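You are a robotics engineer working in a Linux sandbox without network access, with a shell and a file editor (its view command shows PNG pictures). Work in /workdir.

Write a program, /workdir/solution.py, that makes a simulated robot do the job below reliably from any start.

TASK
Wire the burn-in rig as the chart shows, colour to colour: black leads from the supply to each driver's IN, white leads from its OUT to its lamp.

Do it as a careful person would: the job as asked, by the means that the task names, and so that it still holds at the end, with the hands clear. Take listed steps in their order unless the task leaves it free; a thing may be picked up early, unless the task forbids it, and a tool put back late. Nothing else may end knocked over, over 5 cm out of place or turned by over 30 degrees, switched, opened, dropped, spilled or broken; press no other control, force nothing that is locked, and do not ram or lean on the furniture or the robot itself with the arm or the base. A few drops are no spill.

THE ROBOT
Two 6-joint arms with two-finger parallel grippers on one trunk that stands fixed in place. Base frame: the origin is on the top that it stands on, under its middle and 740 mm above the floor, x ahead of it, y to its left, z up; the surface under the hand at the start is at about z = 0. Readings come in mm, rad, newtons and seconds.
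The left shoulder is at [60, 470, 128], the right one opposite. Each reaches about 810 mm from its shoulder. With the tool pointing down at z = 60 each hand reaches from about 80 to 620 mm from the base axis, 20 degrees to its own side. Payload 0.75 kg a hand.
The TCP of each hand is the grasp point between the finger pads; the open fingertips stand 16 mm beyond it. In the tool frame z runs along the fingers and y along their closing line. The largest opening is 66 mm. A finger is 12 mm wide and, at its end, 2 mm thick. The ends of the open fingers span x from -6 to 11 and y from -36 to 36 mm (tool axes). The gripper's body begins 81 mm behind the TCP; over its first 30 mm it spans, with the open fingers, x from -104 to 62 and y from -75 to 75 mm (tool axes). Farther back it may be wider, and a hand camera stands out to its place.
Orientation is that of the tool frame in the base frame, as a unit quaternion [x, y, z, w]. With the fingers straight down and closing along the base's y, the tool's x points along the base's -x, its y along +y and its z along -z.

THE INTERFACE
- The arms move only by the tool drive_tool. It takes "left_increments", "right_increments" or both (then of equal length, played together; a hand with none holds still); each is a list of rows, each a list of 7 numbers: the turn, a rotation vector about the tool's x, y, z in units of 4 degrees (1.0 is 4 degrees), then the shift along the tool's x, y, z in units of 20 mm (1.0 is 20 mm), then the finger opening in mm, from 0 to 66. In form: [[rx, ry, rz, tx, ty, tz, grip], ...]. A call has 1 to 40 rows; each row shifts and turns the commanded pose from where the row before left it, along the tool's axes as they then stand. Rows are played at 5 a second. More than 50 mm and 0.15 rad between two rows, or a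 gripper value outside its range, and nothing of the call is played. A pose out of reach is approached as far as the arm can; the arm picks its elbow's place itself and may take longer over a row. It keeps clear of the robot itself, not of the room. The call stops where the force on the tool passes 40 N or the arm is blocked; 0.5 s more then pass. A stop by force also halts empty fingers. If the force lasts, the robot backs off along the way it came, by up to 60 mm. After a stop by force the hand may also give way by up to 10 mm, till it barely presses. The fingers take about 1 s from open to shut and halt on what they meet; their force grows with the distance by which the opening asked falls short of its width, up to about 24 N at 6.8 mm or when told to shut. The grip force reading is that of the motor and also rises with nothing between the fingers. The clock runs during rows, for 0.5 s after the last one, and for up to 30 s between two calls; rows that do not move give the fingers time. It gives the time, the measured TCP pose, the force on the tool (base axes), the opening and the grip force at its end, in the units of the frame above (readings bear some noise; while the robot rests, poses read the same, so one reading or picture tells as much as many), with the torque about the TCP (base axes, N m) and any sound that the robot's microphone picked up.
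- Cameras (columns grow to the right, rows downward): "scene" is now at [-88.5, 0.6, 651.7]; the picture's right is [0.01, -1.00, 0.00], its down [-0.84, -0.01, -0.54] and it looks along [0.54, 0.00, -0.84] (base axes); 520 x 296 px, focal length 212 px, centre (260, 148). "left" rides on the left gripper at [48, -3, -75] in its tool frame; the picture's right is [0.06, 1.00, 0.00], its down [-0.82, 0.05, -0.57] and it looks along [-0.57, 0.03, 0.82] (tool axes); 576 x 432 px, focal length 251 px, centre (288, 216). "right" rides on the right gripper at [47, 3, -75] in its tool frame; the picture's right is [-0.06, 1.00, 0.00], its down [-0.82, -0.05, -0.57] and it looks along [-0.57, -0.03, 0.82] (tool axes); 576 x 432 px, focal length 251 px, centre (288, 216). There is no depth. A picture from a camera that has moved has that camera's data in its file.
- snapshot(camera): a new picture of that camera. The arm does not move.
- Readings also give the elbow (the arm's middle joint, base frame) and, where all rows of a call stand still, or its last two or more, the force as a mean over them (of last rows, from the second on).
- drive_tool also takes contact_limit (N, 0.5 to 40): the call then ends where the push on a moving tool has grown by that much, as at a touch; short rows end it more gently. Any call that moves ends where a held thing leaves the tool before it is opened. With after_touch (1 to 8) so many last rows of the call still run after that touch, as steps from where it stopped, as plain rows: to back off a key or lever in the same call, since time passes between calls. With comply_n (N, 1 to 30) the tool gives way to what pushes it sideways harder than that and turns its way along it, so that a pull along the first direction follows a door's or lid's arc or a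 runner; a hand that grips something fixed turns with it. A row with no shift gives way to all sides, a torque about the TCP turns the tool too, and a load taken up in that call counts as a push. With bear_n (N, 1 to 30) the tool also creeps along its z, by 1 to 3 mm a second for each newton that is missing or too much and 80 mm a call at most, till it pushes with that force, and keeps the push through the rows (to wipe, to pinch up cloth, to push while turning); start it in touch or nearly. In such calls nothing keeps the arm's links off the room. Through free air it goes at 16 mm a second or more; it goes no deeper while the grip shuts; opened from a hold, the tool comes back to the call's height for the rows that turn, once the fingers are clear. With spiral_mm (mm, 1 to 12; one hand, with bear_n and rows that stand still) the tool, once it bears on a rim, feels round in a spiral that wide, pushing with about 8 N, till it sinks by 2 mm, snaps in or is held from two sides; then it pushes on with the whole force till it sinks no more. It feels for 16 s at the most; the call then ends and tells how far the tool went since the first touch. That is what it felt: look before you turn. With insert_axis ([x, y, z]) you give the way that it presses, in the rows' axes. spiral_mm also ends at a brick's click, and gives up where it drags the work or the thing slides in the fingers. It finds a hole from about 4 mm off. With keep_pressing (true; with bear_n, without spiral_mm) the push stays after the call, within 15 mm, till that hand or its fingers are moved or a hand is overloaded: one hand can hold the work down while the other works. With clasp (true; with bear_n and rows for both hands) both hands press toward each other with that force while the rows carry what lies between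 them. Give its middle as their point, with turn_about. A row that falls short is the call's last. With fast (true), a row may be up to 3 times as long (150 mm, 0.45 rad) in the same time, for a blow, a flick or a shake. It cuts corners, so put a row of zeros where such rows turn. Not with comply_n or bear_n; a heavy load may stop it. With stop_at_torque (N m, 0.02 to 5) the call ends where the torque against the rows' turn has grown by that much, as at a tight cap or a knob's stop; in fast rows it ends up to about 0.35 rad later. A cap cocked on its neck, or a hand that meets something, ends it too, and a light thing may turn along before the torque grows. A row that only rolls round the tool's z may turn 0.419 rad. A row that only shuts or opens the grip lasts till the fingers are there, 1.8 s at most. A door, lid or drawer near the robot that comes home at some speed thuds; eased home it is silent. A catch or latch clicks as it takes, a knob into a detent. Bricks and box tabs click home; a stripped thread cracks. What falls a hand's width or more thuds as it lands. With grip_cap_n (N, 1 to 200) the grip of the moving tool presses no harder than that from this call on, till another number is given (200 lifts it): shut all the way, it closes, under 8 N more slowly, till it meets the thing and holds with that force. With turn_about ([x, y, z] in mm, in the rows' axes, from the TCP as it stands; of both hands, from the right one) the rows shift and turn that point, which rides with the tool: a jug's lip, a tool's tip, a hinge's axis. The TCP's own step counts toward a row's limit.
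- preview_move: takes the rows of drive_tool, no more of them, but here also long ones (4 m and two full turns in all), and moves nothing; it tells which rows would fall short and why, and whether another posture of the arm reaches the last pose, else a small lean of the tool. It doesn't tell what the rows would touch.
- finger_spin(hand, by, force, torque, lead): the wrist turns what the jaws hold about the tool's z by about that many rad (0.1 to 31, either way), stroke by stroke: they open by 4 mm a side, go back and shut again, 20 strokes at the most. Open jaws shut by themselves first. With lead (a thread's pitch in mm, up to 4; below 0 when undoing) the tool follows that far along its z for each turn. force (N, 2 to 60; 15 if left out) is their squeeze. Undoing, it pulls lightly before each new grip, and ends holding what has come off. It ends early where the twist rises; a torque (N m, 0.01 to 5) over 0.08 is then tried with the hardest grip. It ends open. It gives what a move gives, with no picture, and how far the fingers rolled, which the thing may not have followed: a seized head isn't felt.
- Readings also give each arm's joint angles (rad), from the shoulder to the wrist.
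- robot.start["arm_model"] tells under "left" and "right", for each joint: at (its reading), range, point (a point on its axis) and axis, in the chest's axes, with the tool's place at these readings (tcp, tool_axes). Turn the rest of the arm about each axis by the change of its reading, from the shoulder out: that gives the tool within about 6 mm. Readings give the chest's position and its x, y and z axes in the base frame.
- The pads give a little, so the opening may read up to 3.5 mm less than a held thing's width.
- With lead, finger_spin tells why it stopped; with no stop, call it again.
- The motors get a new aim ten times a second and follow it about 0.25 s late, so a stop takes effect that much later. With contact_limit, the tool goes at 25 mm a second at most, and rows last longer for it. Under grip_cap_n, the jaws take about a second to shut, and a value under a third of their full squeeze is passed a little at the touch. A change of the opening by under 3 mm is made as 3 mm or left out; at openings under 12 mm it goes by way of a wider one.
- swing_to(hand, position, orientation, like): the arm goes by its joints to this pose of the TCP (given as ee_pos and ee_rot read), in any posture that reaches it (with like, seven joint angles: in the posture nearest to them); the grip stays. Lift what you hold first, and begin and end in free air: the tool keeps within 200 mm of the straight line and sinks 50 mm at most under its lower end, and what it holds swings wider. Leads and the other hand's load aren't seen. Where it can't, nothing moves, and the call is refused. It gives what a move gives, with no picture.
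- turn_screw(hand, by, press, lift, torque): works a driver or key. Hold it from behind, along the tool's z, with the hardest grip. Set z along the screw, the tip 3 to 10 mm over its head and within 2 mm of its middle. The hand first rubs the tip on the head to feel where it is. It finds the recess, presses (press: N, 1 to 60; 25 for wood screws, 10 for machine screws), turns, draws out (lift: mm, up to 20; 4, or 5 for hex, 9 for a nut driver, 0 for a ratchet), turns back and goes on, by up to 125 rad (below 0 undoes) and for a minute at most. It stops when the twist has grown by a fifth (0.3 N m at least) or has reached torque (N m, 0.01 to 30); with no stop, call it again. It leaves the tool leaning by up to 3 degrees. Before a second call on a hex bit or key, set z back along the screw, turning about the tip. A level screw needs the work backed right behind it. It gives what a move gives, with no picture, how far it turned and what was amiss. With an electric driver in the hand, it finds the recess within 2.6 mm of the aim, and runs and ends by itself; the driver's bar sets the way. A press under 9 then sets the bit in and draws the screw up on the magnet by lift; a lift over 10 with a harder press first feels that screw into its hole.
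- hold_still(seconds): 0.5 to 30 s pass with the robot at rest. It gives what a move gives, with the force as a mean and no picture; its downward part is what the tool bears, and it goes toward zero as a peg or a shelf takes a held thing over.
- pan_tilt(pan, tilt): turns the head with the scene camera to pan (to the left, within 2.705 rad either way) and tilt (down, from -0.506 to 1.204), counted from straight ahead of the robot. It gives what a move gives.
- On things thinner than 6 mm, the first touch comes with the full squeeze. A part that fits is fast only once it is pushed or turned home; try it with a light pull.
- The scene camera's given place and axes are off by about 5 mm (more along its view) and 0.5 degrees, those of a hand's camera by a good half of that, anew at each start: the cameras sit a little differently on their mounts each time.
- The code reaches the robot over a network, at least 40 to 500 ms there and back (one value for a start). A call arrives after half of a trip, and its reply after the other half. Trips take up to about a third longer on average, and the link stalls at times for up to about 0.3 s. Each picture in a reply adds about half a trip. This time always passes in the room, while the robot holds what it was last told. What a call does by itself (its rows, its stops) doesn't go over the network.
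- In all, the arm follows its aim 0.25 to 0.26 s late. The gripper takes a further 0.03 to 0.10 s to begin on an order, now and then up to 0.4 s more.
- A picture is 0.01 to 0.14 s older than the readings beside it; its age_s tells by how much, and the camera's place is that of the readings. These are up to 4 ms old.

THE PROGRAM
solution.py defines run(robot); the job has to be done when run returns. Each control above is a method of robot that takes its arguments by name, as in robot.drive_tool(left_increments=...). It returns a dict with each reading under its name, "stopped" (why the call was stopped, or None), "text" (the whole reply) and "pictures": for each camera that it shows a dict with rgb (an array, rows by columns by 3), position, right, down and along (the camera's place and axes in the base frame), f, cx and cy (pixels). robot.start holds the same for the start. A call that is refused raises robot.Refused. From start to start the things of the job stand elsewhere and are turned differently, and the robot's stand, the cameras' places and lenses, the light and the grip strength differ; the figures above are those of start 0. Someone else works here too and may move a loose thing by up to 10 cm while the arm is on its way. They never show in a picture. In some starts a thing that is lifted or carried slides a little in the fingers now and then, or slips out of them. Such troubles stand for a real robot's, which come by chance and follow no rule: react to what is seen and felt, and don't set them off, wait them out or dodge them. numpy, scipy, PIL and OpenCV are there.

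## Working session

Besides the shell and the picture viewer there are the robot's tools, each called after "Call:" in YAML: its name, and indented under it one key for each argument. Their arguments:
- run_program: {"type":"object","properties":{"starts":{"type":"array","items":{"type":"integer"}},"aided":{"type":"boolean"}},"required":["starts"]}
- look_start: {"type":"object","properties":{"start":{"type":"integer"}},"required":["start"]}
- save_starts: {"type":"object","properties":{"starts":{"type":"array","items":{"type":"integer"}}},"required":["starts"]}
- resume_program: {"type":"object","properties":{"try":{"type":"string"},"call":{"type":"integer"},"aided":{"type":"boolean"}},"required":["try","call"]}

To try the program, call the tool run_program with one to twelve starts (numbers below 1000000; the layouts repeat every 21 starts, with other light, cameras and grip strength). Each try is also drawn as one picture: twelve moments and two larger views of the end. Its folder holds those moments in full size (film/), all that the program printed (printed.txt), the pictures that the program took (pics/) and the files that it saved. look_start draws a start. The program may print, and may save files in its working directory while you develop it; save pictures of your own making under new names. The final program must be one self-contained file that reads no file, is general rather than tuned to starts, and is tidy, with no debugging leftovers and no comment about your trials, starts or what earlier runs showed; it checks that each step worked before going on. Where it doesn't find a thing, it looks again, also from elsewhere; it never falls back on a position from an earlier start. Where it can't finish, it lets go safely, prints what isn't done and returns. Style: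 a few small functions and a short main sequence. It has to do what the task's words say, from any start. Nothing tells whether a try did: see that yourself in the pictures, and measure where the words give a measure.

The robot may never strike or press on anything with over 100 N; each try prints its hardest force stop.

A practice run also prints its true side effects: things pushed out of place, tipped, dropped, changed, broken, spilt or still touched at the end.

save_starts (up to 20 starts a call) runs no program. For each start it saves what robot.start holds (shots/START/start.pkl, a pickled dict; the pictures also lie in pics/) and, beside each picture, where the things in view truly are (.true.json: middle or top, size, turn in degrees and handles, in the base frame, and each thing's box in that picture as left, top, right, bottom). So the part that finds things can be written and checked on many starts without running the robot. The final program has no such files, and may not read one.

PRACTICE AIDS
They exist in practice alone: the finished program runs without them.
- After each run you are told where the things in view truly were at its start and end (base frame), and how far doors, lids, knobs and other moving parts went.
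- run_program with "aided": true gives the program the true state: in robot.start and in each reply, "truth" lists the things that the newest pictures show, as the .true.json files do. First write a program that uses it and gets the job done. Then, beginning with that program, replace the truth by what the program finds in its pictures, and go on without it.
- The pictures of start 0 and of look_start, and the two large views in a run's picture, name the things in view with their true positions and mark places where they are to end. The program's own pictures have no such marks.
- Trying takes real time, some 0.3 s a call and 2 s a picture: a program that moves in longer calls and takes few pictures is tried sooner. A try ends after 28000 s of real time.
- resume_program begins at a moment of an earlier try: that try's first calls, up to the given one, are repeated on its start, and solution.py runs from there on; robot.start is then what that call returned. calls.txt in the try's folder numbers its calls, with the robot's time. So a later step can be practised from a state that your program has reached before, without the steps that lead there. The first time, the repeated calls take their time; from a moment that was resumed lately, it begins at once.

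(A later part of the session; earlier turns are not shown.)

Call:
run_program:
  starts: [0]
  aided: true

```text
start 0: the program ran to its end; ended at 48 s after 49 calls; force stops 0; side effects: none; picture: runs/004_start0/film.png
truly, at the start (base frame, mm): black lead middle [369.0, 313.0, 3.0]; round plug middle [366.0, 469.0, 6.0], turned 0.0 degrees; round plug middle [368.0, 156.0, 6.0], turned -180.0 degrees; black lead middle [337.0, -60.0, 3.0]; round plug middle [381.0, 89.0, 6.0], turned -17.0 degrees; round plug middle [289.0, -209.0, 6.0], turned 163.0 degrees; black lead middle [315.0, 214.0, 3.0]; round plug middle [347.0, 367.0, 6.0], turned -12.0 degrees; round plug middle [281.0, 61.0, 6.0], turned 168.0 degrees; black lead middle [395.0, -129.0, 3.0]; round plug middle [394.0, 27.0, 6.0], turned 0.0 degrees; round plug middle [393.0, -285.0, 6.0], turned 180.0 degrees; white lead middle [80.0, 152.0, 3.0]; flat plug middle [39.0, 333.0, 6.0], turned 12.0 degrees; flat plug middle [115.0, -31.0, 6.0], turned -167.0 degrees; white lead middle [142.0, -76.0, 4.0]
truly, at the end (base frame, mm): black lead middle [369.0, 313.0, 3.0]; round plug middle [366.0, 469.0, 6.0], turned 0.0 degrees; round plug middle [368.0, 156.0, 6.0], turned -180.0 degrees; black lead middle [337.0, -60.0, 3.0]; round plug middle [381.0, 89.0, 6.0], turned -17.0 degrees; round plug middle [289.0, -209.0, 6.0], turned 163.0 degrees; black lead middle [315.0, 214.0, 3.0]; round plug middle [347.0, 367.0, 6.0], turned -12.0 degrees; round plug middle [281.0, 61.0, 6.0], turned 168.0 degrees; black lead middle [395.0, -129.0, 3.0]; round plug middle [394.0, 27.0, 6.0], turned 0.0 degrees; round plug middle [393.0, -285.0, 6.0], turned 180.0 degrees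; white lead middle [80.0, 152.0, 3.0]; flat plug middle [39.0, 333.0, 6.0], turned 12.0 degrees; flat plug middle [115.0, -31.0, 6.0], turned -167.0 degrees; white lead middle [142.0, -76.0, 4.0]
 left [370, 200, 50] err [-1.1 -0.5  3.3] [-0.46 -0.34 -0.23] [-5.7, 3.2, 0.4] None t 25.4 real 0.3 []
go left [370, 201, 50] err [-0.8 -1.2  3.3] [-0.46 -0.34 -0.23] [-3.6, 2.2, -0.1] None t 26.3 real 0.3 []
go left [370, 202, 50] err [ 0.3 -0.9  3.2] [-0.46 -0.34 -0.23] [-2.2, 0.2, 2.0] None t 27.2 real 0.3 []
go left [370, 203, 50] err [ 0.7 -1.4  3.1] [-0.46 -0.34 -0.23] [0.5, -1.0, 2.4] None t 28.1 real 0.2 []
go left [370, 204, 50] err [ 1.1 -2.   2.9] [-0.46 -0.34 -0.23] [0.5, -2.0, 2.1] None t 29.0 real 0.2 []
go left [370, 205, 50] err [ 1.5 -2.5  2.7] [-0.46 -0.34 -0.23] [0.9, -0.7, 1.4] None t 29.9 real 0.3 []
go left [370, 205, 49] err [ 1.1 -2.1  3.2] [-0.46 -0.23 -0.11] [2.6, -3.4, 2.4] None t 30.8 real 0.2 []
go left [370, 205, 48] err [ 1.1 -2.1  4. ] [-0.46 -0.23 -0.11] [2.1, -3.3, 3.0] None t 31.7 real 0.2 []
go left [370, 205, 47] err [ 0.8 -1.9  4.3] [-0.46 -0.34 -0.11] [2.5, -3.1, 2.2] None t 32.6 real 0.3 []
go left [370, 205, 46] err [ 0.5 -1.3  3.5] [-0.46 -0.34 -0.11] [2.0, -2.8, 3.3] None t 33.5 real 0.3 []
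go left [370, 205, 45] err [ 0.5 -1.2  4.3] [-0.46 -0.34 -0.11] [-0.5, -0.3, 2.7] None t 34.3 real 0.3 []
go left [371, 205, 45] err [-0.5 -1.1  4. ] [-0.46 -0.34 -0.11] [-3.8, 3.1, 1.2] None t 35.2 real 0.4 []
go left [372, 205, 45] err [-1.5 -0.7  3.1] [-0.34 -0.23 -0.23] [-5.1, 4.1, 0.8] None t 36.1 real 0.3 []
go left [373, 205, 45] err [-2.  -0.4  3.1] [-0.46 -0.23 -0.23] [-5.0, 3.6, 0.6] None t 37.0 real 0.2 []
go left [374, 205, 45] err [-2.4  0.1  2.5] [-0.34 -0.11 -0.23] [-6.9, 5.5, -0.3] None t 37.9 real 0.2 []
go left [375, 205, 45] err [-2.4 -0.3  2.8] [-0.46 -0.23 -0.23] [-6.5, 5.2, 0.2] None t 38.8 real 0.3 []
go left [250, 420, 300] err [ 0.2 -0.5 -7.2] [-0.34  0.69 -0.11] [0.9, -0.6, -4.0] None t 41.3 real 0.7 []
go right [330, -360, 110] err [0.5 0.  6.1] [ 1.15 -0.69  0.11] [0.5, 0.2, 2.9] None t 43.2 real 0.8 []
snap right ['stopped', 'text', 'taken', 'truth', 'pictures'] real 0.5
go right [330, -240, 110] err [-1.1 -0.6  3.2] [ 0.8  -0.34  0.  ] [-5.5, -5.5, -2.3] None t 44.7 real 0.4 []
snap right ['stopped', 'text', 'taken', 'truth', 'pictures'] real 0.4
go right [330, -120, 110] err [-0.9 -2.7  3.8] [ 0.57 -0.34  0.11] [-5.0, -7.0, -1.8] None t 46.3 real 0.4 []
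snap right ['stopped', 'text', 'taken', 'truth', 'pictures'] real 0.5
go right [330, 0, 110] err [-1.7 -1.4  4.3] [ 0.34 -0.34  0.23] [-6.9, -11.2, -2.6] None t 47.9 real 0.4 []
snap right ['stopped', 'text', 'taken', 'truth', 'pictures'] real 0.4
```

```bash
cd /workdir; cut -c1-160 runs/004_start0/printed.txt | head -34; ls runs/004_start0/pics | grep png; python3 -c "
import cv2,numpy as np,glob
f=sorted(glob.glob('runs/004_start0/pics/*left.png'))[1:]
ims=[cv2.rotate(cv2.imread(x),cv2.ROTATE_180) for x in f]
ims+= [cv2.rotate(cv2.imread(sorted(glob.glob('runs/004_start0/pics/*right.png'))[1]),cv2.ROTATE_180)]
cv2.imwrite('dev/a.png',np.vstack([np.hstack(ims[i:i+3]) for i in (0,3,6)]))
"
```

```text
/workdir/runs/004_start0 ['.link', 'solution.py', 'printed.txt', 'pics'] True ['Refused', 'start']
go right [250, -420, 300] err [2.  1.9 0.6] [0.46 0.11 0.11] [5.3, 0.9, 4.3] None t 2.4 real 0.8 []
go left [250, 420, 300] err [3.2 0.2 0. ] [-0.57  0.    0.  ] [5.2, -2.1, 4.3] None t 4.5 real 0.6 []
snap scene ['stopped', 'text', 'taken', 'truth', 'pictures'] real 0.7
go left [330, 480, 110] err [-1.9 -0.2  4. ] [-0.8  -0.57 -0.11] [1.0, -0.4, 2.8] None t 7.9 real 0.5 []
snap left ['stopped', 'text', 'taken', 'truth', 'pictures'] real 0.6
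go left [330, 360, 110] err [-3.9  3.9  1.4] [-0.69  0.    0.11] [-6.1, 2.9, -2.3] None t 9.5 real 0.4 []
snap left ['stopped', 'text', 'taken', 'truth', 'pictures'] real 0.7
go left [330, 240, 110] err [-2.1  4.5  1.3] [-0.46 -0.23  0.  ] [-5.4, 4.3, -2.1] None t 11.3 real 0.4 []
snap left ['stopped', 'text', 'taken', 'truth', 'pictures'] real 0.7
go left [330, 120, 110] err [-1.   4.6  1.9] [-0.34 -0.23 -0.11] [-5.9, 6.6, -1.6] None t 12.9 real 0.4 []
snap left ['stopped', 'text', 'taken', 'truth', 'pictures'] real 0.6
go left [330, 0, 110] err [-0.1  1.5 -1.1] [-0.11 -0.23 -0.11] [-8.0, 12.4, -3.4] None t 14.5 real 0.4 []
snap left ['stopped', 'text', 'taken', 'truth', 'pictures'] real 0.4
go left [370, 80, 50] err [ -2.6  -1.7 -14.6] [ 1.38  0.92 -0.11] [7.6, -10.2, -1.7] None t 16.1 real 0.4 []
snap left ['stopped', 'text', 'taken', 'truth', 'pictures'] real 0.5
go left [370, 200, 50] err [ 0.3 -2.1 -9.3] [ 0.8   0.8  -0.23] [6.9, -6.9, -1.4] None t 17.6 real 0.4 []
snap left ['stopped', 'text', 'taken', 'truth', 'pictures'] real 0.5
go left [370, 200, 50] err [ 2.   0.6 -6.7] [0.89 0.82 0.24] [5.3, -7.7, -3.3] None t 19.7 real 0.5 []
snap left ['stopped', 'text', 'taken', 'truth', 'pictures'] real 0.5
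go left [370, 200, 50] err [-1.3 -0.5  2.9] [-0.46 -0.46 -0.11] [-6.0, 5.2, -0.3] None t 21.7 real 0.5 []
go left [370, 200, 50] err [-1.7 -0.2  3. ] [-0.46 -0.34 -0.23] [-6.3, 4.5, -0.4] None t 22.6 real 0.3 []
go left [370, 200, 50] err [-1.5 -0.3  3.1] [-0.46 -0.34 -0.23] [-6.3, 5.3, -1.0] None t 23.6 real 0.3 []
go left [370, 200, 50] err [-1.3 -0.4  3.2] [-0.46 -0.34 -0.23] [-6.3, 4.2, -0.4] None t 24.5 real 0.4 []
go left [370, 200, 50] err [-1.1 -0.5  3.3] [-0.46 -0.34 -0.23] [-5.7, 3.2, 0.4] None t 25.4 real 0.3 []
go left [370, 201, 50] err [-0.8 -1.2  3.3] [-0.46 -0.34 -0.23] [-3.6, 2.2, -0.1] None t 26.3 real 0.3 []
go left [370, 202, 50] err [ 0.3 -0.9  3.2] [-0.46 -0.34 -0.23] [-2.2, 0.2, 2.0] None t 27.2 real 0.3 []
go left [370, 203, 50] err [ 0.7 -1.4  3.1] [-0.46 -0.34 -0.23] [0.5, -1.0, 2.4] None t 28.1 real 0.2 []
go left [370, 204, 50] err [ 1.1 -2.   2.9] [-0.46 -0.34 -0.23] [0.5, -2.0, 2.1] None t 29.0 real 0.2 []
go left [370, 205, 50] err [ 1.5 -2.5  2.7] [-0.46 -0.34 -0.23] [0.9, -0.7, 1.4] None t 29.9 real 0.3 []
go left [370, 205, 49] err [ 1.1 -2.1  3.2] [-0.46 -0.23 -0.11] [2.6, -3.4, 2.4] None t 30.8 real 0.2 []
go left [370, 205, 48] err [ 1.1 -2.1  4. ] [-0.46 -0.23 -0.11] [2.1, -3.3, 3.0] None t 31.7 real 0.2 []
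go left [370, 205, 47] err [ 0.8 -1.9  4.3] [-0.46 -0.34 -0.11] [2.5, -3.1, 2.2] None t 32.6 real 0.3 []
go left [370, 205, 46] err [ 0.5 -1.3  3.5] [-0.46 -0.34 -0.11] [2.0, -2.8, 3.3] None t 33.5 real 0.3 []
000_left.png
000_right.png
000_scene.png
005_scene.png
007_left.png
009_left.png
012_left.png
014_left.png
016_left.png
018_left.png
021_left.png
023_left.png
050_right.png
052_right.png
055_right.png
057_right.png
```

View /workdir/dev/a.png

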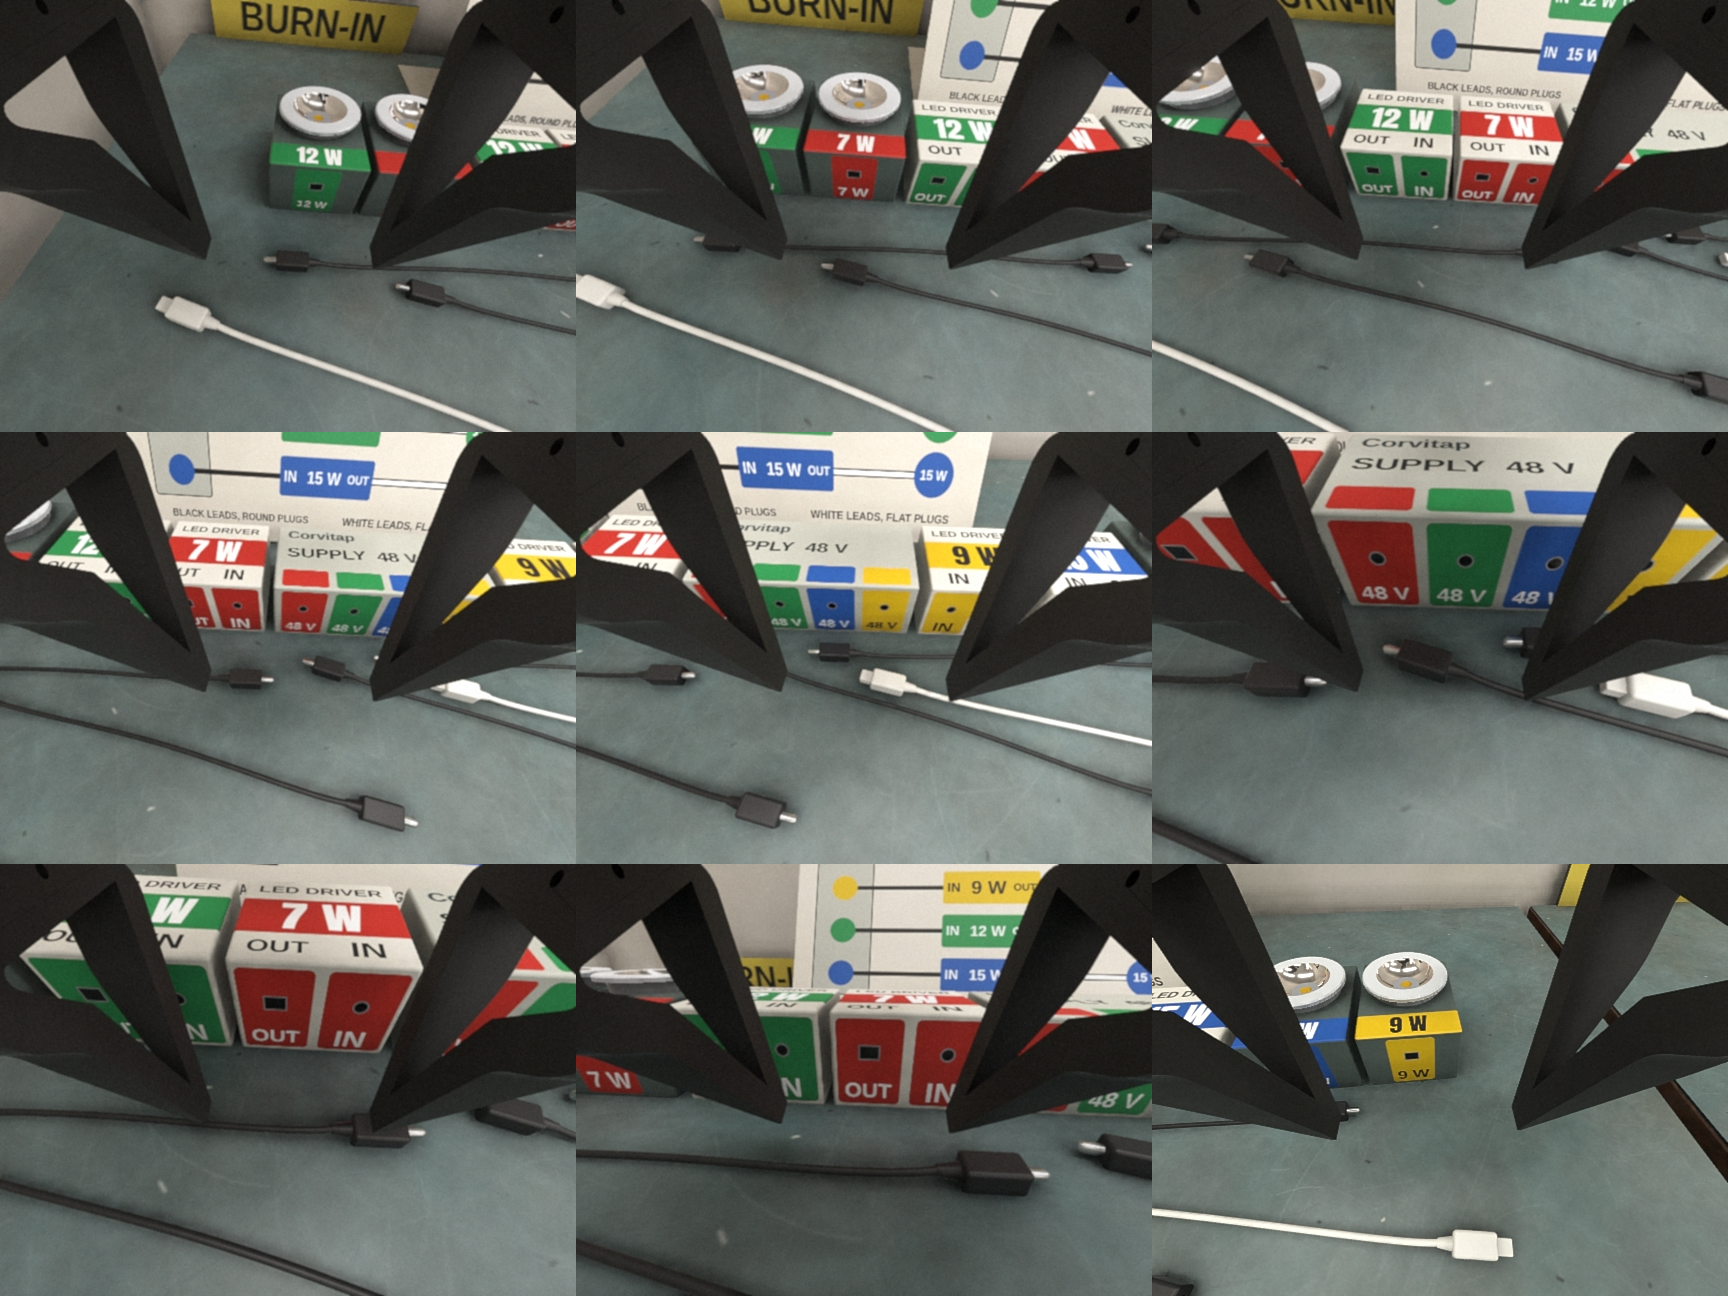

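```bash
cd /workdir; python3 -c "
import cv2,numpy as np,glob
def c(f,x0,y0,w,h,s):
    im=cv2.rotate(cv2.imread('runs/004_start0/pics/'+f),cv2.ROTATE_180)[y0:y0+h,x0:x0+w]
    return cv2.resize(im,None,fx=s,fy=s,interpolation=cv2.INTER_CUBIC)
a=np.vstack([np.hstack([c('023_left.png',245,130,140,120,5),c('018_left.png',170,70,140,120,5)]),np.hstack([c('023_left.png',350,250,140,120,5),c('018_left.png',430,180,140,120,5)])])
a=(255*(a/255.)**0.7).astype('uint8')
cv2.imwrite('dev/a.png',a)
"; python3 -c "
import pickle
L=pickle.load(open('/workdir/runs/004_start0/log.pkl','rb'))
for r in L: print(r['text'],r['taken'],set(t['name'] for t in r['truth']),len(r['truth']))
print(L[6]['truth'])
"; cat runs/004_start0/pics/021_left.json
```

```text
taken  {'round plug', 'white lead', 'black lead', 'flat plug'} 16
taken  {'round plug', 'white lead', 'black lead', 'flat plug'} 16
taken  {'round plug', 'white lead', 'black lead', 'flat plug'} 16
taken  {'round plug', 'white lead', 'black lead', 'flat plug'} 16
taken  {'round plug', 'white lead', 'black lead', 'flat plug'} 16
taken  {'round plug', 'white lead', 'black lead', 'flat plug'} 16
taken  {'round plug', 'white lead', 'black lead', 'flat plug'} 16
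taken  {'round plug', 'white lead', 'black lead', 'flat plug'} 16
taken  {'round plug', 'white lead', 'black lead', 'flat plug'} 16
taken  {'round plug', 'white lead', 'black lead', 'flat plug'} 16
taken  {'round plug', 'white lead', 'black lead', 'flat plug'} 16
taken  {'round plug', 'white lead', 'black lead', 'flat plug'} 16
taken  {'round plug', 'white lead', 'black lead', 'flat plug'} 16
[{'name': 'black lead', 'centre': [369.0, 313.0, 3.0], 'corners': [[368.0, 178.0, 6.0], [366.0, 447.0, 6.0], [366.0, 447.0, 6.0], [368.0, 178.0, 6.0]], 'top_z': 6.0}, {'name': 'round plug', 'centre': [366.0, 469.0, 6.0], 'size': [14.0, 12.0, 45.0], 'yaw': 0.0, 'tilt': 90, 'foot_top_z': [0.0, 12.0]}, {'name': 'round plug', 'centre': [368.0, 156.0, 6.0], 'size': [14.0, 12.0, 45.0], 'yaw': -180.0, 'tilt': 90, 'foot_top_z': [0.0, 12.0]}, {'name': 'black lead', 'centre': [337.0, -60.0, 3.0], 'corners': [[375.0, 69.0, 6.0], [375.0, 69.0, 6.0], [295.0, -189.0, 6.0], [295.0, -189.0, 6.0]], 'top_z': 6.0}, {'name': 'round plug', 'centre': [381.0, 89.0, 6.0], 'size': [14.0, 12.0, 45.0], 'yaw': -17.0, 'tilt': 90, 'foot_top_z': [0.0, 12.0]}, {'name': 'round plug', 'centre': [289.0, -209.0, 6.0], 'size': [14.0, 12.0, 45.0], 'yaw': 163.0, 'tilt': 90, 'foot_top_z': [0.0, 12.0]}, {'name': 'black lead', 'centre': [315.0, 214.0, 3.0], 'corners': [[342.0, 346.0, 6.0], [342.0, 346.0, 6.0], [286.0, 82.0, 6.0], [286.0, 82.0, 6.0]], 'top_z': 6.0}, {'name': 'round plug', 'centre': [347.0, 367.0, 6.0], 'size': [14.0, 12.0, 45.0], 'yaw': -12.0, 'tilt': 90, 'foot_top_z': [0.0, 12.0]}, {'name': 'round plug', 'centre': [281.0, 61.0, 6.0], 'size': [14.0, 12.0, 45.0], 'yaw': 168.0, 'tilt': 90, 'foot_top_z': [0.0, 12.0]}, {'name': 'black lead', 'centre': [395.0, -129.0, 3.0], 'corners': [[393.0, -264.0, 6.0], [394.0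, 6.0, 6.0], [394.0, 6.0, 6.0], [393.0, -264.0, 6.0]], 'top_z': 6.0}, {'name': 'round plug', 'centre': [394.0, 27.0, 6.0], 'size': [14.0, 12.0, 45.0], 'yaw': 0.0, 'tilt': 90, 'foot_top_z': [0.0, 12.0]}, {'name': 'round plug', 'centre': [393.0, -285.0, 6.0], 'size': [14.0, 12.0, 45.0], 'yaw': 180.0, 'tilt': 90, 'foot_top_z': [0.0, 12.0]}, {'name': 'white lead', 'centre': [80.0, 152.0, 3.0], 'corners': [[110.0, -10.0, 6.0], [44.0, 313.0, 6.0], [44.0, 313.0, 6.0], [110.0, -10.0, 6.0]], 'top_z': 6.0}, {'name': 'flat plug', 'centre': [39.0, 333.0, 6.0], 'size': [14.0, 12.0, 44.0], 'yaw': 12.0, 'tilt': 90, 'foot_top_z': [0.0, 12.0]}, {'name': 'flat plug', 'centre': [115.0, -31.0, 6.0], 'size': [14.0, 12.0, 44.0], 'yaw': -167.0, 'tilt': 90, 'foot_top_z': [0.0, 12.0]}, {'name': 'white lead', 'centre': [142.0, -76.0, 4.0], 'corners': [[194.0, -232.0, 6.0], [84.0, 79.0, 7.0], [84.0, 79.0, 7.0], [194.0, -232.0, 6.0]], 'top_z': 7.0}]
{"position": [323.0, 194.5, 115.2], "right": [-0.0576, 0.9983, 0.0134], "down": [0.8257, 0.0401, 0.5627], "along": [0.5612, 0.0435, -0.8266], "f": 250.8, "cx": 288.0, "cy": 216.0, "age_s": 0.055}
```

View /workdir/dev/a.png

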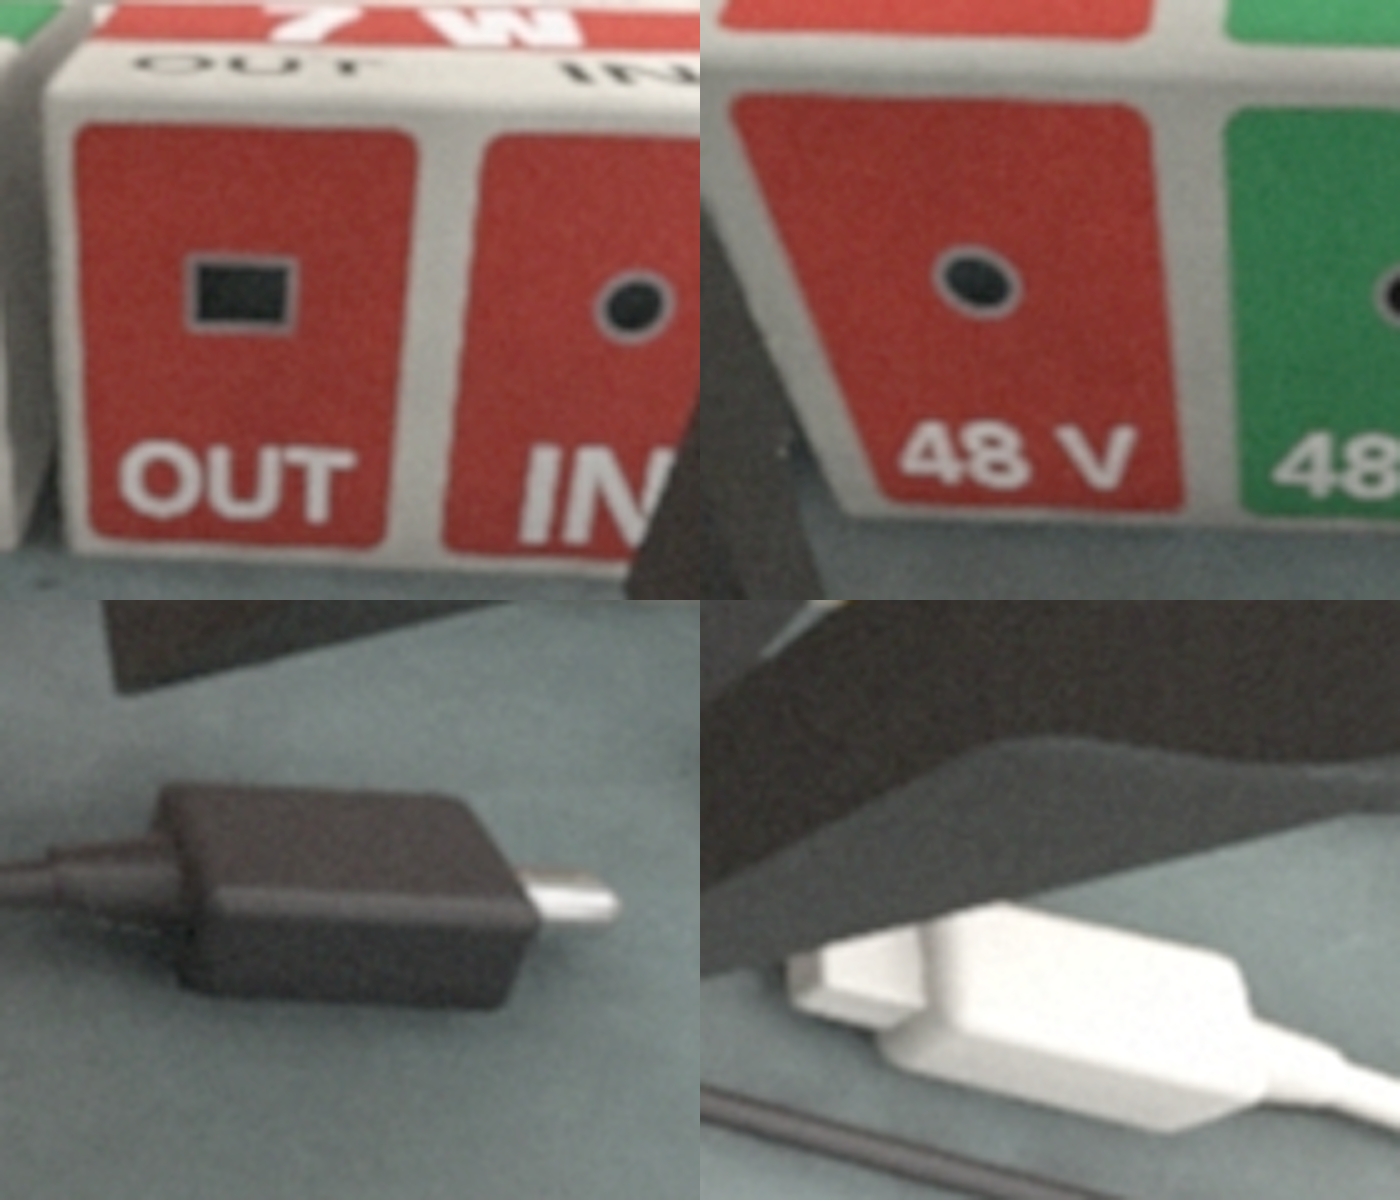

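View /workdir/runs/004_start0/film.png

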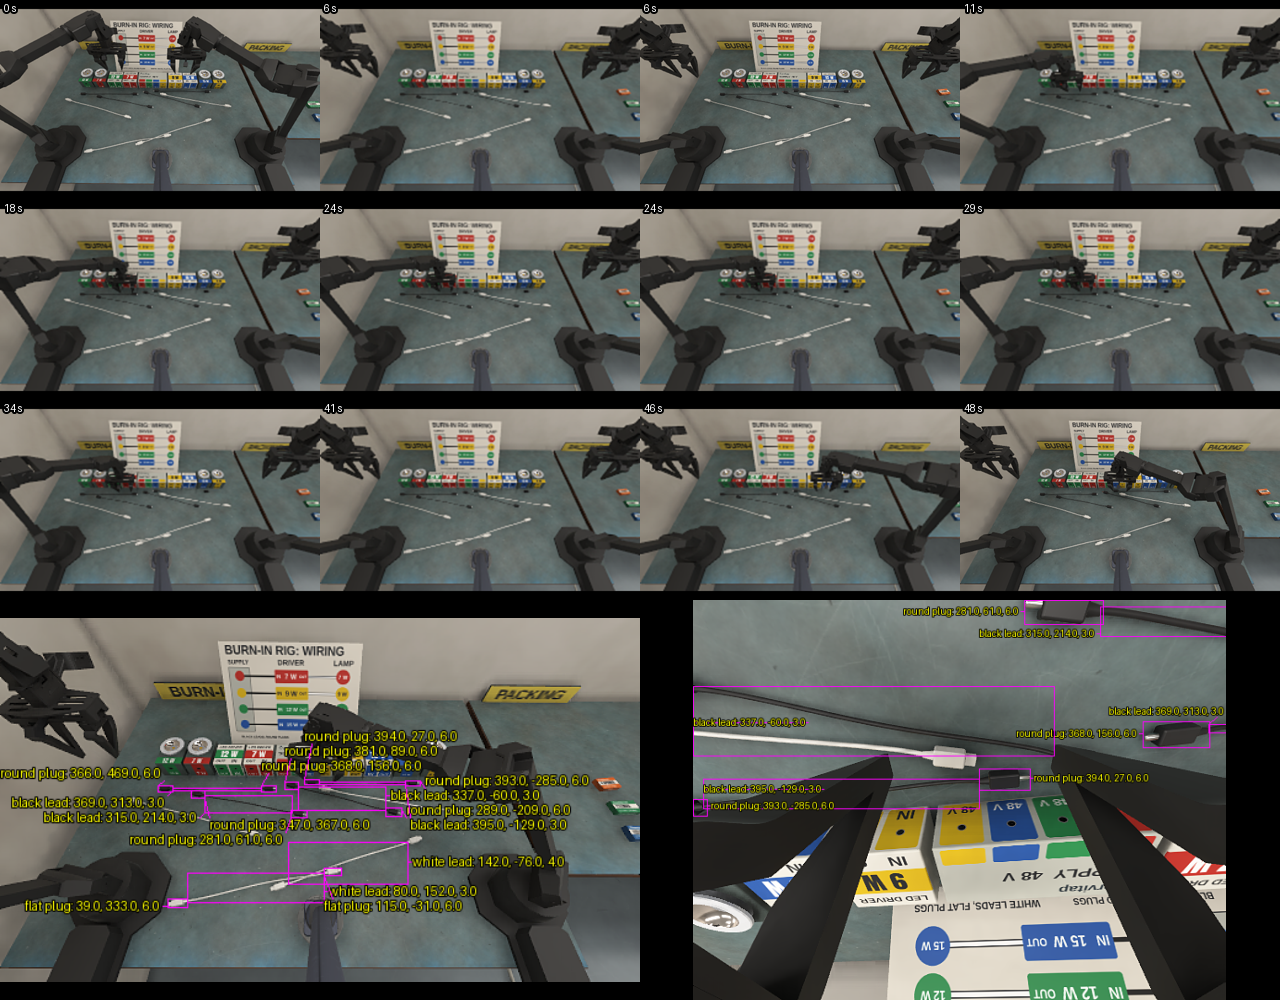

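```bash
cd /workdir; cat > dev/h.py <<'E'
import numpy as np, time, pickle
from scipy.spatial.transform import Rotation as Rot
np.set_printoptions(precision=2,suppress=True,linewidth=160)
def pose(r,h): return np.array(r[h+'_ee_pos']), Rot.from_quat(r[h+'_ee_rot']).as_matrix()
def down(yaw=0,pitch=0,roll=0):
    return Rot.from_euler('ZYX',[yaw,-pitch,roll],degrees=True).as_matrix()@np.diag([-1.,1,-1])
def rows(p0,R0,p1,R1,grip,step=40,ast=0.13):
    rv=Rot.from_matrix(R0.T@R1).as_rotvec()
    n=int(max(1,np.ceil(np.linalg.norm(p1-p0)/step),np.ceil(np.linalg.norm(rv)/ast)))
    out=[];R=R0
    for i in range(n):
        t=R.T@(p1-p0)/n
        out.append([*(np.degrees(rv/n)/4),*(t/20),grip]); R=R@Rot.from_rotvec(rv/n).as_matrix()
    return [[float(v) for v in r] for r in out]
class H:
    def __init__(s,robot):
        s.robot=robot; s.r=robot.start; s.log=[]; s.cmd={h:pose(s.r,h) for h in('left','right')}; s.grip={h:s.r[h+'_finger_gap'] for h in s.cmd}; s.quiet=False
    def go(s,h,p,R,grip=None,step=40,hold=0,**k):
        if grip is not None: s.grip[h]=grip
        g=min(66,s.grip[h])
        rw=rows(*s.cmd[h],np.array(p,float),R,g,step)+[[0,0,0,0,0,0,g]]*hold
        r=s.r=s.robot.drive_tool(**{h+'_increments':rw},**k)
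        s.cmd[h]=(np.array(p,float),R)
        q,Q=pose(r,h)
        if not s.quiet: print('go',h,np.round(p,1),'err',np.round(q-p,1),np.round(np.degrees(Rot.from_matrix(Q@R.T).as_rotvec()),2),r[h+'_wrist_force'],'gap',r[h+'_finger_gap'],r['stopped'],'t',r['time'],r.get('sound',''))
        return r
    def snap(s,c,tag=''):
        r=s.robot.snapshot(camera=c); s.log.append(dict(cam=c,tag=tag,pic=r['pictures'][c],truth=r.get('truth'),read={k:v for k,v in s.r.items() if k not in('pictures','truth')},cmd=dict(s.cmd)))
        return s.log[-1]
    def save(s):
        pickle.dump(dict(log=s.log,start=s.robot.start),open('log.pkl','wb'))
E
cat > solution.py <<'E'
import sys; sys.path.insert(0,'/workdir/dev')
from h import *
def run(robot):
    s=H(robot); s.quiet=True
    s.go('right',[250,-420,300],down()); s.go('left',[250,420,300],down())
    robot.pan_tilt(pan=0,tilt=1.0); s.snap('scene')
    for h,ys,park in (('left',(440,320,200,80,-20),[250,420,300]),('right',(-320,-200,-80,40),[250,-420,300])):
        for y in ys:
            s.go(h,[300,y,170],down(0,0),66,hold=2); s.snap(h,'high')
            s.go(h,[320,y,70],down(0,15),hold=2); s.snap(h,'mid')
            s.go(h,[385,y,50],down(0,0),14,step=20,hold=4); s.snap(h,'closed')
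            s.go(h,[330,y-40,90],down(25,0),66,hold=2); s.snap(h,'yaw')
            s.go(h,[330,y+10,90],down(-25,0),66,hold=2); s.snap(h,'yaw')
            s.go(h,[180,y*0.5+(60 if h=='left' else -60),120],down(0,10),66,hold=2); s.snap(h,'far')
        s.go(h,park,down())
    s.go('left',[280,120,120],down(0,0),14)
    s.go('right',[280,-60,150],down(0,0),66)
    s.go('right',[280,-20,130],down(90,35),66,hold=2); s.snap('right','side'); s.snap('left','side')
    s.go('left',[280,120,120],down(-90,0),14,hold=2); s.snap('right','side')
    s.go('left',[280,120,120],down(-90,0),66,hold=4); s.snap('right','side')
    s.save()
E
```

```text
(no output)
```

Call:
run_program:
  starts: [0,1,2]
  aided: true

```text
start 0: the program ran to its end; ended at 153 s after 123 calls; force stops 0; side effects: none; picture: runs/005_start0/film.png
truly, at the start (base frame, mm): black lead middle [369.0, 313.0, 3.0]; round plug middle [366.0, 469.0, 6.0], turned 0.0 degrees; round plug middle [368.0, 156.0, 6.0], turned -180.0 degrees; black lead middle [337.0, -60.0, 3.0]; round plug middle [381.0, 89.0, 6.0], turned -17.0 degrees; round plug middle [289.0, -209.0, 6.0], turned 163.0 degrees; black lead middle [315.0, 214.0, 3.0]; round plug middle [347.0, 367.0, 6.0], turned -12.0 degrees; round plug middle [281.0, 61.0, 6.0], turned 168.0 degrees; black lead middle [395.0, -129.0, 3.0]; round plug middle [394.0, 27.0, 6.0], turned 0.0 degrees; round plug middle [393.0, -285.0, 6.0], turned 180.0 degrees; white lead middle [80.0, 152.0, 3.0]; flat plug middle [39.0, 333.0, 6.0], turned 12.0 degrees; flat plug middle [115.0, -31.0, 6.0], turned -167.0 degrees; white lead middle [142.0, -76.0, 4.0]
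truly, at the end (base frame, mm): black lead middle [369.0, 313.0, 3.0]; round plug middle [366.0, 469.0, 6.0], turned 0.0 degrees; round plug middle [368.0, 156.0, 6.0], turned -180.0 degrees; black lead middle [337.0, -60.0, 3.0]; round plug middle [381.0, 89.0, 6.0], turned -17.0 degrees; round plug middle [289.0, -209.0, 6.0], turned 163.0 degrees; black lead middle [315.0, 214.0, 3.0]; round plug middle [347.0, 367.0, 6.0], turned -12.0 degrees; round plug middle [281.0, 61.0, 6.0], turned 168.0 degrees; black lead middle [395.0, -129.0, 3.0]; round plug middle [394.0, 27.0, 6.0], turned 0.0 degrees; round plug middle [393.0, -285.0, 6.0], turned 180.0 degrees; white lead middle [80.0, 152.0, 3.0]; flat plug middle [39.0, 333.0, 6.0], turned 12.0 degrees; flat plug middle [115.0, -31.0, 6.0], turned -167.0 degrees; white lead middle [142.0, -76.0, 4.0]

start 1: the program ran to its end; ended at 138 s after 123 calls; force stops 0; side effects: none; picture: runs/005_start1/film.png
truly, at the start (base frame, mm): black lead middle [404.0, 172.0, 3.0]; round plug middle [402.0, 328.0, 6.0], turned 0.0 degrees; round plug middle [402.0, 16.0, 6.0], turned -180.0 degrees; black lead middle [272.0, -103.0, 3.0]; round plug middle [286.0, 52.0, 6.0], turned -6.0 degrees; round plug middle [255.0, -259.0, 6.0], turned 174.0 degrees; black lead middle [380.0, 333.0, 3.0]; round plug middle [372.0, 489.0, 6.0], turned 2.0 degrees; round plug middle [385.0, 177.0, 6.0], turned -178.0 degrees; black lead middle [359.0, -64.0, 3.0]; round plug middle [335.0, 91.0, 6.0], turned 8.0 degrees; round plug middle [380.0, -218.0, 6.0], turned -172.0 degrees; white lead middle [233.0, 300.0, 3.0]; flat plug middle [273.0, 482.0, 6.0], turned -13.0 degrees; flat plug middle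 [190.0, 119.0, 6.0], turned 167.0 degrees; white lead middle [189.0, -208.0, 3.0]
truly, at the end (base frame, mm): black lead middle [404.0, 172.0, 3.0]; round plug middle [402.0, 328.0, 6.0], turned 0.0 degrees; round plug middle [402.0, 16.0, 6.0], turned -180.0 degrees; black lead middle [272.0, -103.0, 3.0]; round plug middle [286.0, 52.0, 6.0], turned -6.0 degrees; round plug middle [255.0, -259.0, 6.0], turned 174.0 degrees; black lead middle [380.0, 333.0, 3.0]; round plug middle [372.0, 489.0, 6.0], turned 2.0 degrees; round plug middle [385.0, 177.0, 6.0], turned -178.0 degrees; black lead middle [359.0, -64.0, 3.0]; round plug middle [335.0, 91.0, 6.0], turned 8.0 degrees; round plug middle [380.0, -218.0, 6.0], turned -172.0 degrees; white lead middle [233.0, 300.0, 3.0]; flat plug middle [273.0, 482.0, 6.0], turned -13.0 degrees; flat plug middle [190.0, 119.0, 6.0], turned 167.0 degrees; white lead middle [189.0, -208.0, 3.0]

start 2: the program ran to its end; ended at 143 s after 123 calls; force stops 0; side effects: none; picture: runs/005_start2/film.png
truly, at the start (base frame, mm): black lead middle [292.0, 149.0, 3.0]; round plug middle [279.0, 303.0, 6.0], turned -4.0 degrees; round plug middle [292.0, -6.0, 6.0], turned 175.0 degrees; black lead middle [377.0, -303.0, 4.0]; round plug middle [335.0, -152.0, 6.0], turned 15.0 degrees; round plug middle [408.0, -456.0, 6.0], turned -174.0 degrees; black lead middle [393.0, 133.0, 3.0]; round plug middle [388.0, 290.0, 6.0], turned 1.0 degrees; round plug middle [395.0, -23.0, 6.0], turned -179.0 degrees; black lead middle [364.0, -239.0, 3.0]; round plug middle [382.0, -84.0, 6.0], turned -4.0 degrees; round plug middle [353.0, -395.0, 6.0], turned 179.0 degrees; white lead middle [282.0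, 251.0, 4.0]; flat plug middle [250.0, 74.0, 6.0], turned -168.0 degrees; white lead middle [215.0, -359.0, 3.0]; flat plug middle [257.0, -178.0, 6.0], turned -13.0 degrees
truly, at the end (base frame, mm): black lead middle [292.0, 149.0, 3.0]; round plug middle [279.0, 303.0, 6.0], turned -4.0 degrees; round plug middle [292.0, -6.0, 6.0], turned 175.0 degrees; black lead middle [377.0, -303.0, 4.0]; round plug middle [335.0, -152.0, 6.0], turned 15.0 degrees; round plug middle [408.0, -456.0, 6.0], turned -174.0 degrees; black lead middle [393.0, 133.0, 3.0]; round plug middle [388.0, 290.0, 6.0], turned 1.0 degrees; round plug middle [395.0, -23.0, 6.0], turned -179.0 degrees; black lead middle [364.0, -239.0, 3.0]; round plug middle [382.0, -84.0, 6.0], turned -4.0 degrees; round plug middle [353.0, -395.0, 6.0], turned 179.0 degrees; white lead middle [282.0, 251.0, 4.0]; flat plug middle [333.0, 428.0, 6.0], turned -11.0 degrees; flat plug middle [250.0, 74.0, 6.0], turned -168.0 degrees; white lead middle [215.0, -359.0, 3.0]
```

```bash
ls /workdir/runs
```

```text
002_start1
003_start0
004_start0
005_start0
005_start1
005_start2
```

```bash
cd /workdir; ls -la --time-style=full-iso runs/005_start*/solution.py runs/005_start*/film.png; cat > dev/mont.py <<'E'
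import cv2,numpy as np
def mont(ims,cols,path,s=1,gamma=1,rot=False):
    ims=[cv2.rotate(i,cv2.ROTATE_180) if rot else i for i in ims]
    if s!=1: ims=[cv2.resize(i,None,fx=s,fy=s,interpolation=cv2.INTER_CUBIC if s>1 else cv2.INTER_AREA) for i in ims]
    h=max(i.shape[0] for i in ims); w=max(i.shape[1] for i in ims)
    n=-(-len(ims)//cols); o=np.zeros((n*h,cols*w,3),np.uint8)
    for k,i in enumerate(ims):
        if i.ndim==2: i=np.dstack([i]*3)
        o[k//cols*h:k//cols*h+i.shape[0],k%cols*w:k%cols*w+i.shape[1]]=i
    o=(255*(o/255.)**gamma).astype('uint8')
    cv2.imwrite(path,o[...,::-1])
E
python3 -c "
import sys; sys.path.insert(0,'dev')
from mont import *; import pickle
L=pickle.load(open('runs/005_start0/log.pkl','rb'))['log']
ims=[l['pic']['rgb'] for l in L if l['tag']=='closed']
mont([ims[0],ims[2],ims[6]]+[l['pic']['rgb'] for l in L if l['tag']=='side' and l['cam']=='right'],3,'dev/a.png',rot=True,gamma=0.7)
"
```

```text
-rw-r--r-- 1 agent agent 1453248 1970-01-01 00:00:00.000000000 +0000 runs/005_start0/film.png
-rw-r--r-- 1 agent agent    1213 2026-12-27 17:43:53.551822119 +0000 runs/005_start0/solution.py
-rw-r--r-- 1 agent agent 1378492 1970-01-01 00:00:00.000000000 +0000 runs/005_start1/film.png
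-rw-r--r-- 1 agent agent    1213 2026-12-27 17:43:54.188239305 +0000 runs/005_start1/solution.py
-rw-r--r-- 1 agent agent 1378365 1970-01-01 00:00:00.000000000 +0000 runs/005_start2/film.png
-rw-r--r-- 1 agent agent    1213 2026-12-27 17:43:54.335118139 +0000 runs/005_start2/solution.py
```

View /workdir/dev/a.png

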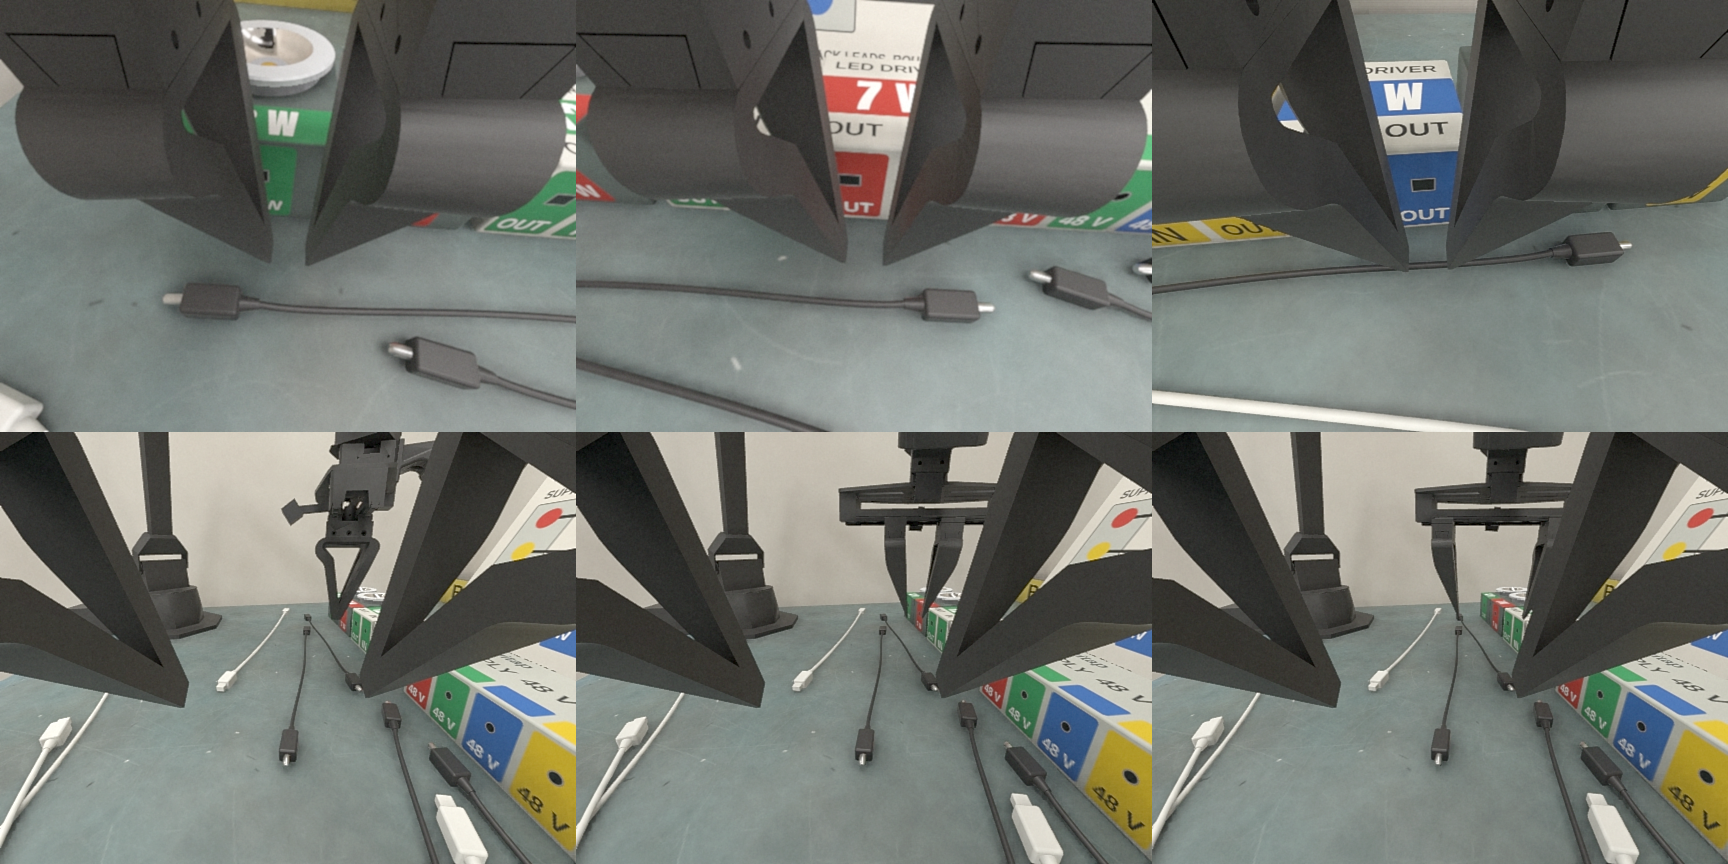

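```bash
cd /workdir; cat > dev/rect.py <<'E'
import numpy as np, cv2
def cam(p): return np.array(p['position'],float), np.column_stack([p['right'],p['down'],p['along']])
def proj(P,c,R,f,cx,cy):
    q=(np.asarray(P)-c)@R
    return q[...,:2]/q[...,2:]*f+[cx,cy]
def rect(p,P,c=None,R=None,off=-0.5):
    if c is None: c,R=cam(p)
    uv=(proj(P,c,R,p['f'],p['cx'],p['cy'])+off).astype(np.float32)
    return cv2.remap(p['rgb'],uv[...,0],uv[...,1],cv2.INTER_CUBIC)
E
python3 -c "
import sys; sys.path.insert(0,'dev')
from mont import *; from rect import *; import pickle
L=pickle.load(open('runs/005_start0/log.pkl','rb'))['log']
ims=[l['pic']['rgb'] for l in L if l['tag'] in('far',)][:6]+[l['pic']['rgb'] for l in L if l['tag'] in('high',)][:3]
mont(ims,3,'dev/a.png',rot=True,gamma=1)
from scipy.spatial.transform import Rotation as Rot
for s in range(3):
  L=pickle.load(open(f'runs/005_start{s}/log.pkl','rb'))['log']
  for l in (L[1],L[2],L[10],L[35],L[40]):
    h=l['cam']; r=l['read']; c,R=cam(l['pic']); T=Rot.from_quat(r[h+'_ee_rot']).as_matrix()
    print(s,h,np.round(T.T@(c-r[h+'_ee_pos']),2),np.round(T.T@R,3).T.tolist(),l['pic']['f'])
"
```

```text
0 left [ 47.96  -3.53 -73.74] [[0.06, 0.998, 0.001], [-0.817, 0.05, -0.575], [-0.574, 0.034, 0.818]] 250.8
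0 left [ 48.1   -3.42 -74.23] [[0.06, 0.998, -0.001], [-0.817, 0.049, -0.574], [-0.573, 0.035, 0.819]] 250.8
0 left [ 48.25  -3.6  -74.33] [[0.06, 0.998, 0.0], [-0.818, 0.049, -0.574], [-0.572, 0.034, 0.819]] 250.8
0 right [ 47.84   2.53 -75.69] [[-0.06, 0.998, 0.002], [-0.817, -0.048, -0.575], [-0.574, -0.036, 0.818]] 250.8
0 right [ 47.98   2.65 -75.71] [[-0.059, 0.998, 0.0], [-0.818, -0.048, -0.573], [-0.572, -0.034, 0.819]] 250.8
1 left [ 46.92  -2.89 -73.85] [[0.06, 0.998, -0.0], [-0.816, 0.049, -0.576], [-0.575, 0.035, 0.817]] 250.8
1 left [ 47.04  -2.78 -73.95] [[0.06, 0.998, -0.001], [-0.816, 0.049, -0.575], [-0.574, 0.035, 0.818]] 250.8
1 left [ 46.76  -3.23 -74.05] [[0.061, 0.998, 0.0], [-0.817, 0.05, -0.575], [-0.574, 0.035, 0.818]] 250.8
1 right [ 47.2    2.95 -75.38] [[-0.059, 0.998, 0.001], [-0.816, -0.048, -0.576], [-0.575, -0.035, 0.818]] 250.8
1 right [ 47.33   2.5  -75.82] [[-0.058, 0.998, -0.001], [-0.816, -0.048, -0.576], [-0.575, -0.033, 0.817]] 250.8
2 left [ 48.21  -2.93 -74.04] [[0.059, 0.998, -0.001], [-0.816, 0.048, -0.576], [-0.575, 0.035, 0.818]] 250.8
2 left [ 48.36  -3.07 -74.73] [[0.06, 0.998, -0.001], [-0.817, 0.048, -0.575], [-0.574, 0.035, 0.818]] 250.8
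2 left [ 48.02  -2.64 -74.21] [[0.058, 0.998, -0.001], [-0.816, 0.046, -0.576], [-0.575, 0.034, 0.818]] 250.8
2 right [ 47.78   2.66 -75.63] [[-0.059, 0.998, -0.001], [-0.816, -0.049, -0.575], [-0.574, -0.033, 0.818]] 250.8
2 right [ 47.7   3.1 -75.5] [[-0.061, 0.998, -0.0], [-0.816, -0.05, -0.575], [-0.574, -0.035, 0.818]] 250.8
```

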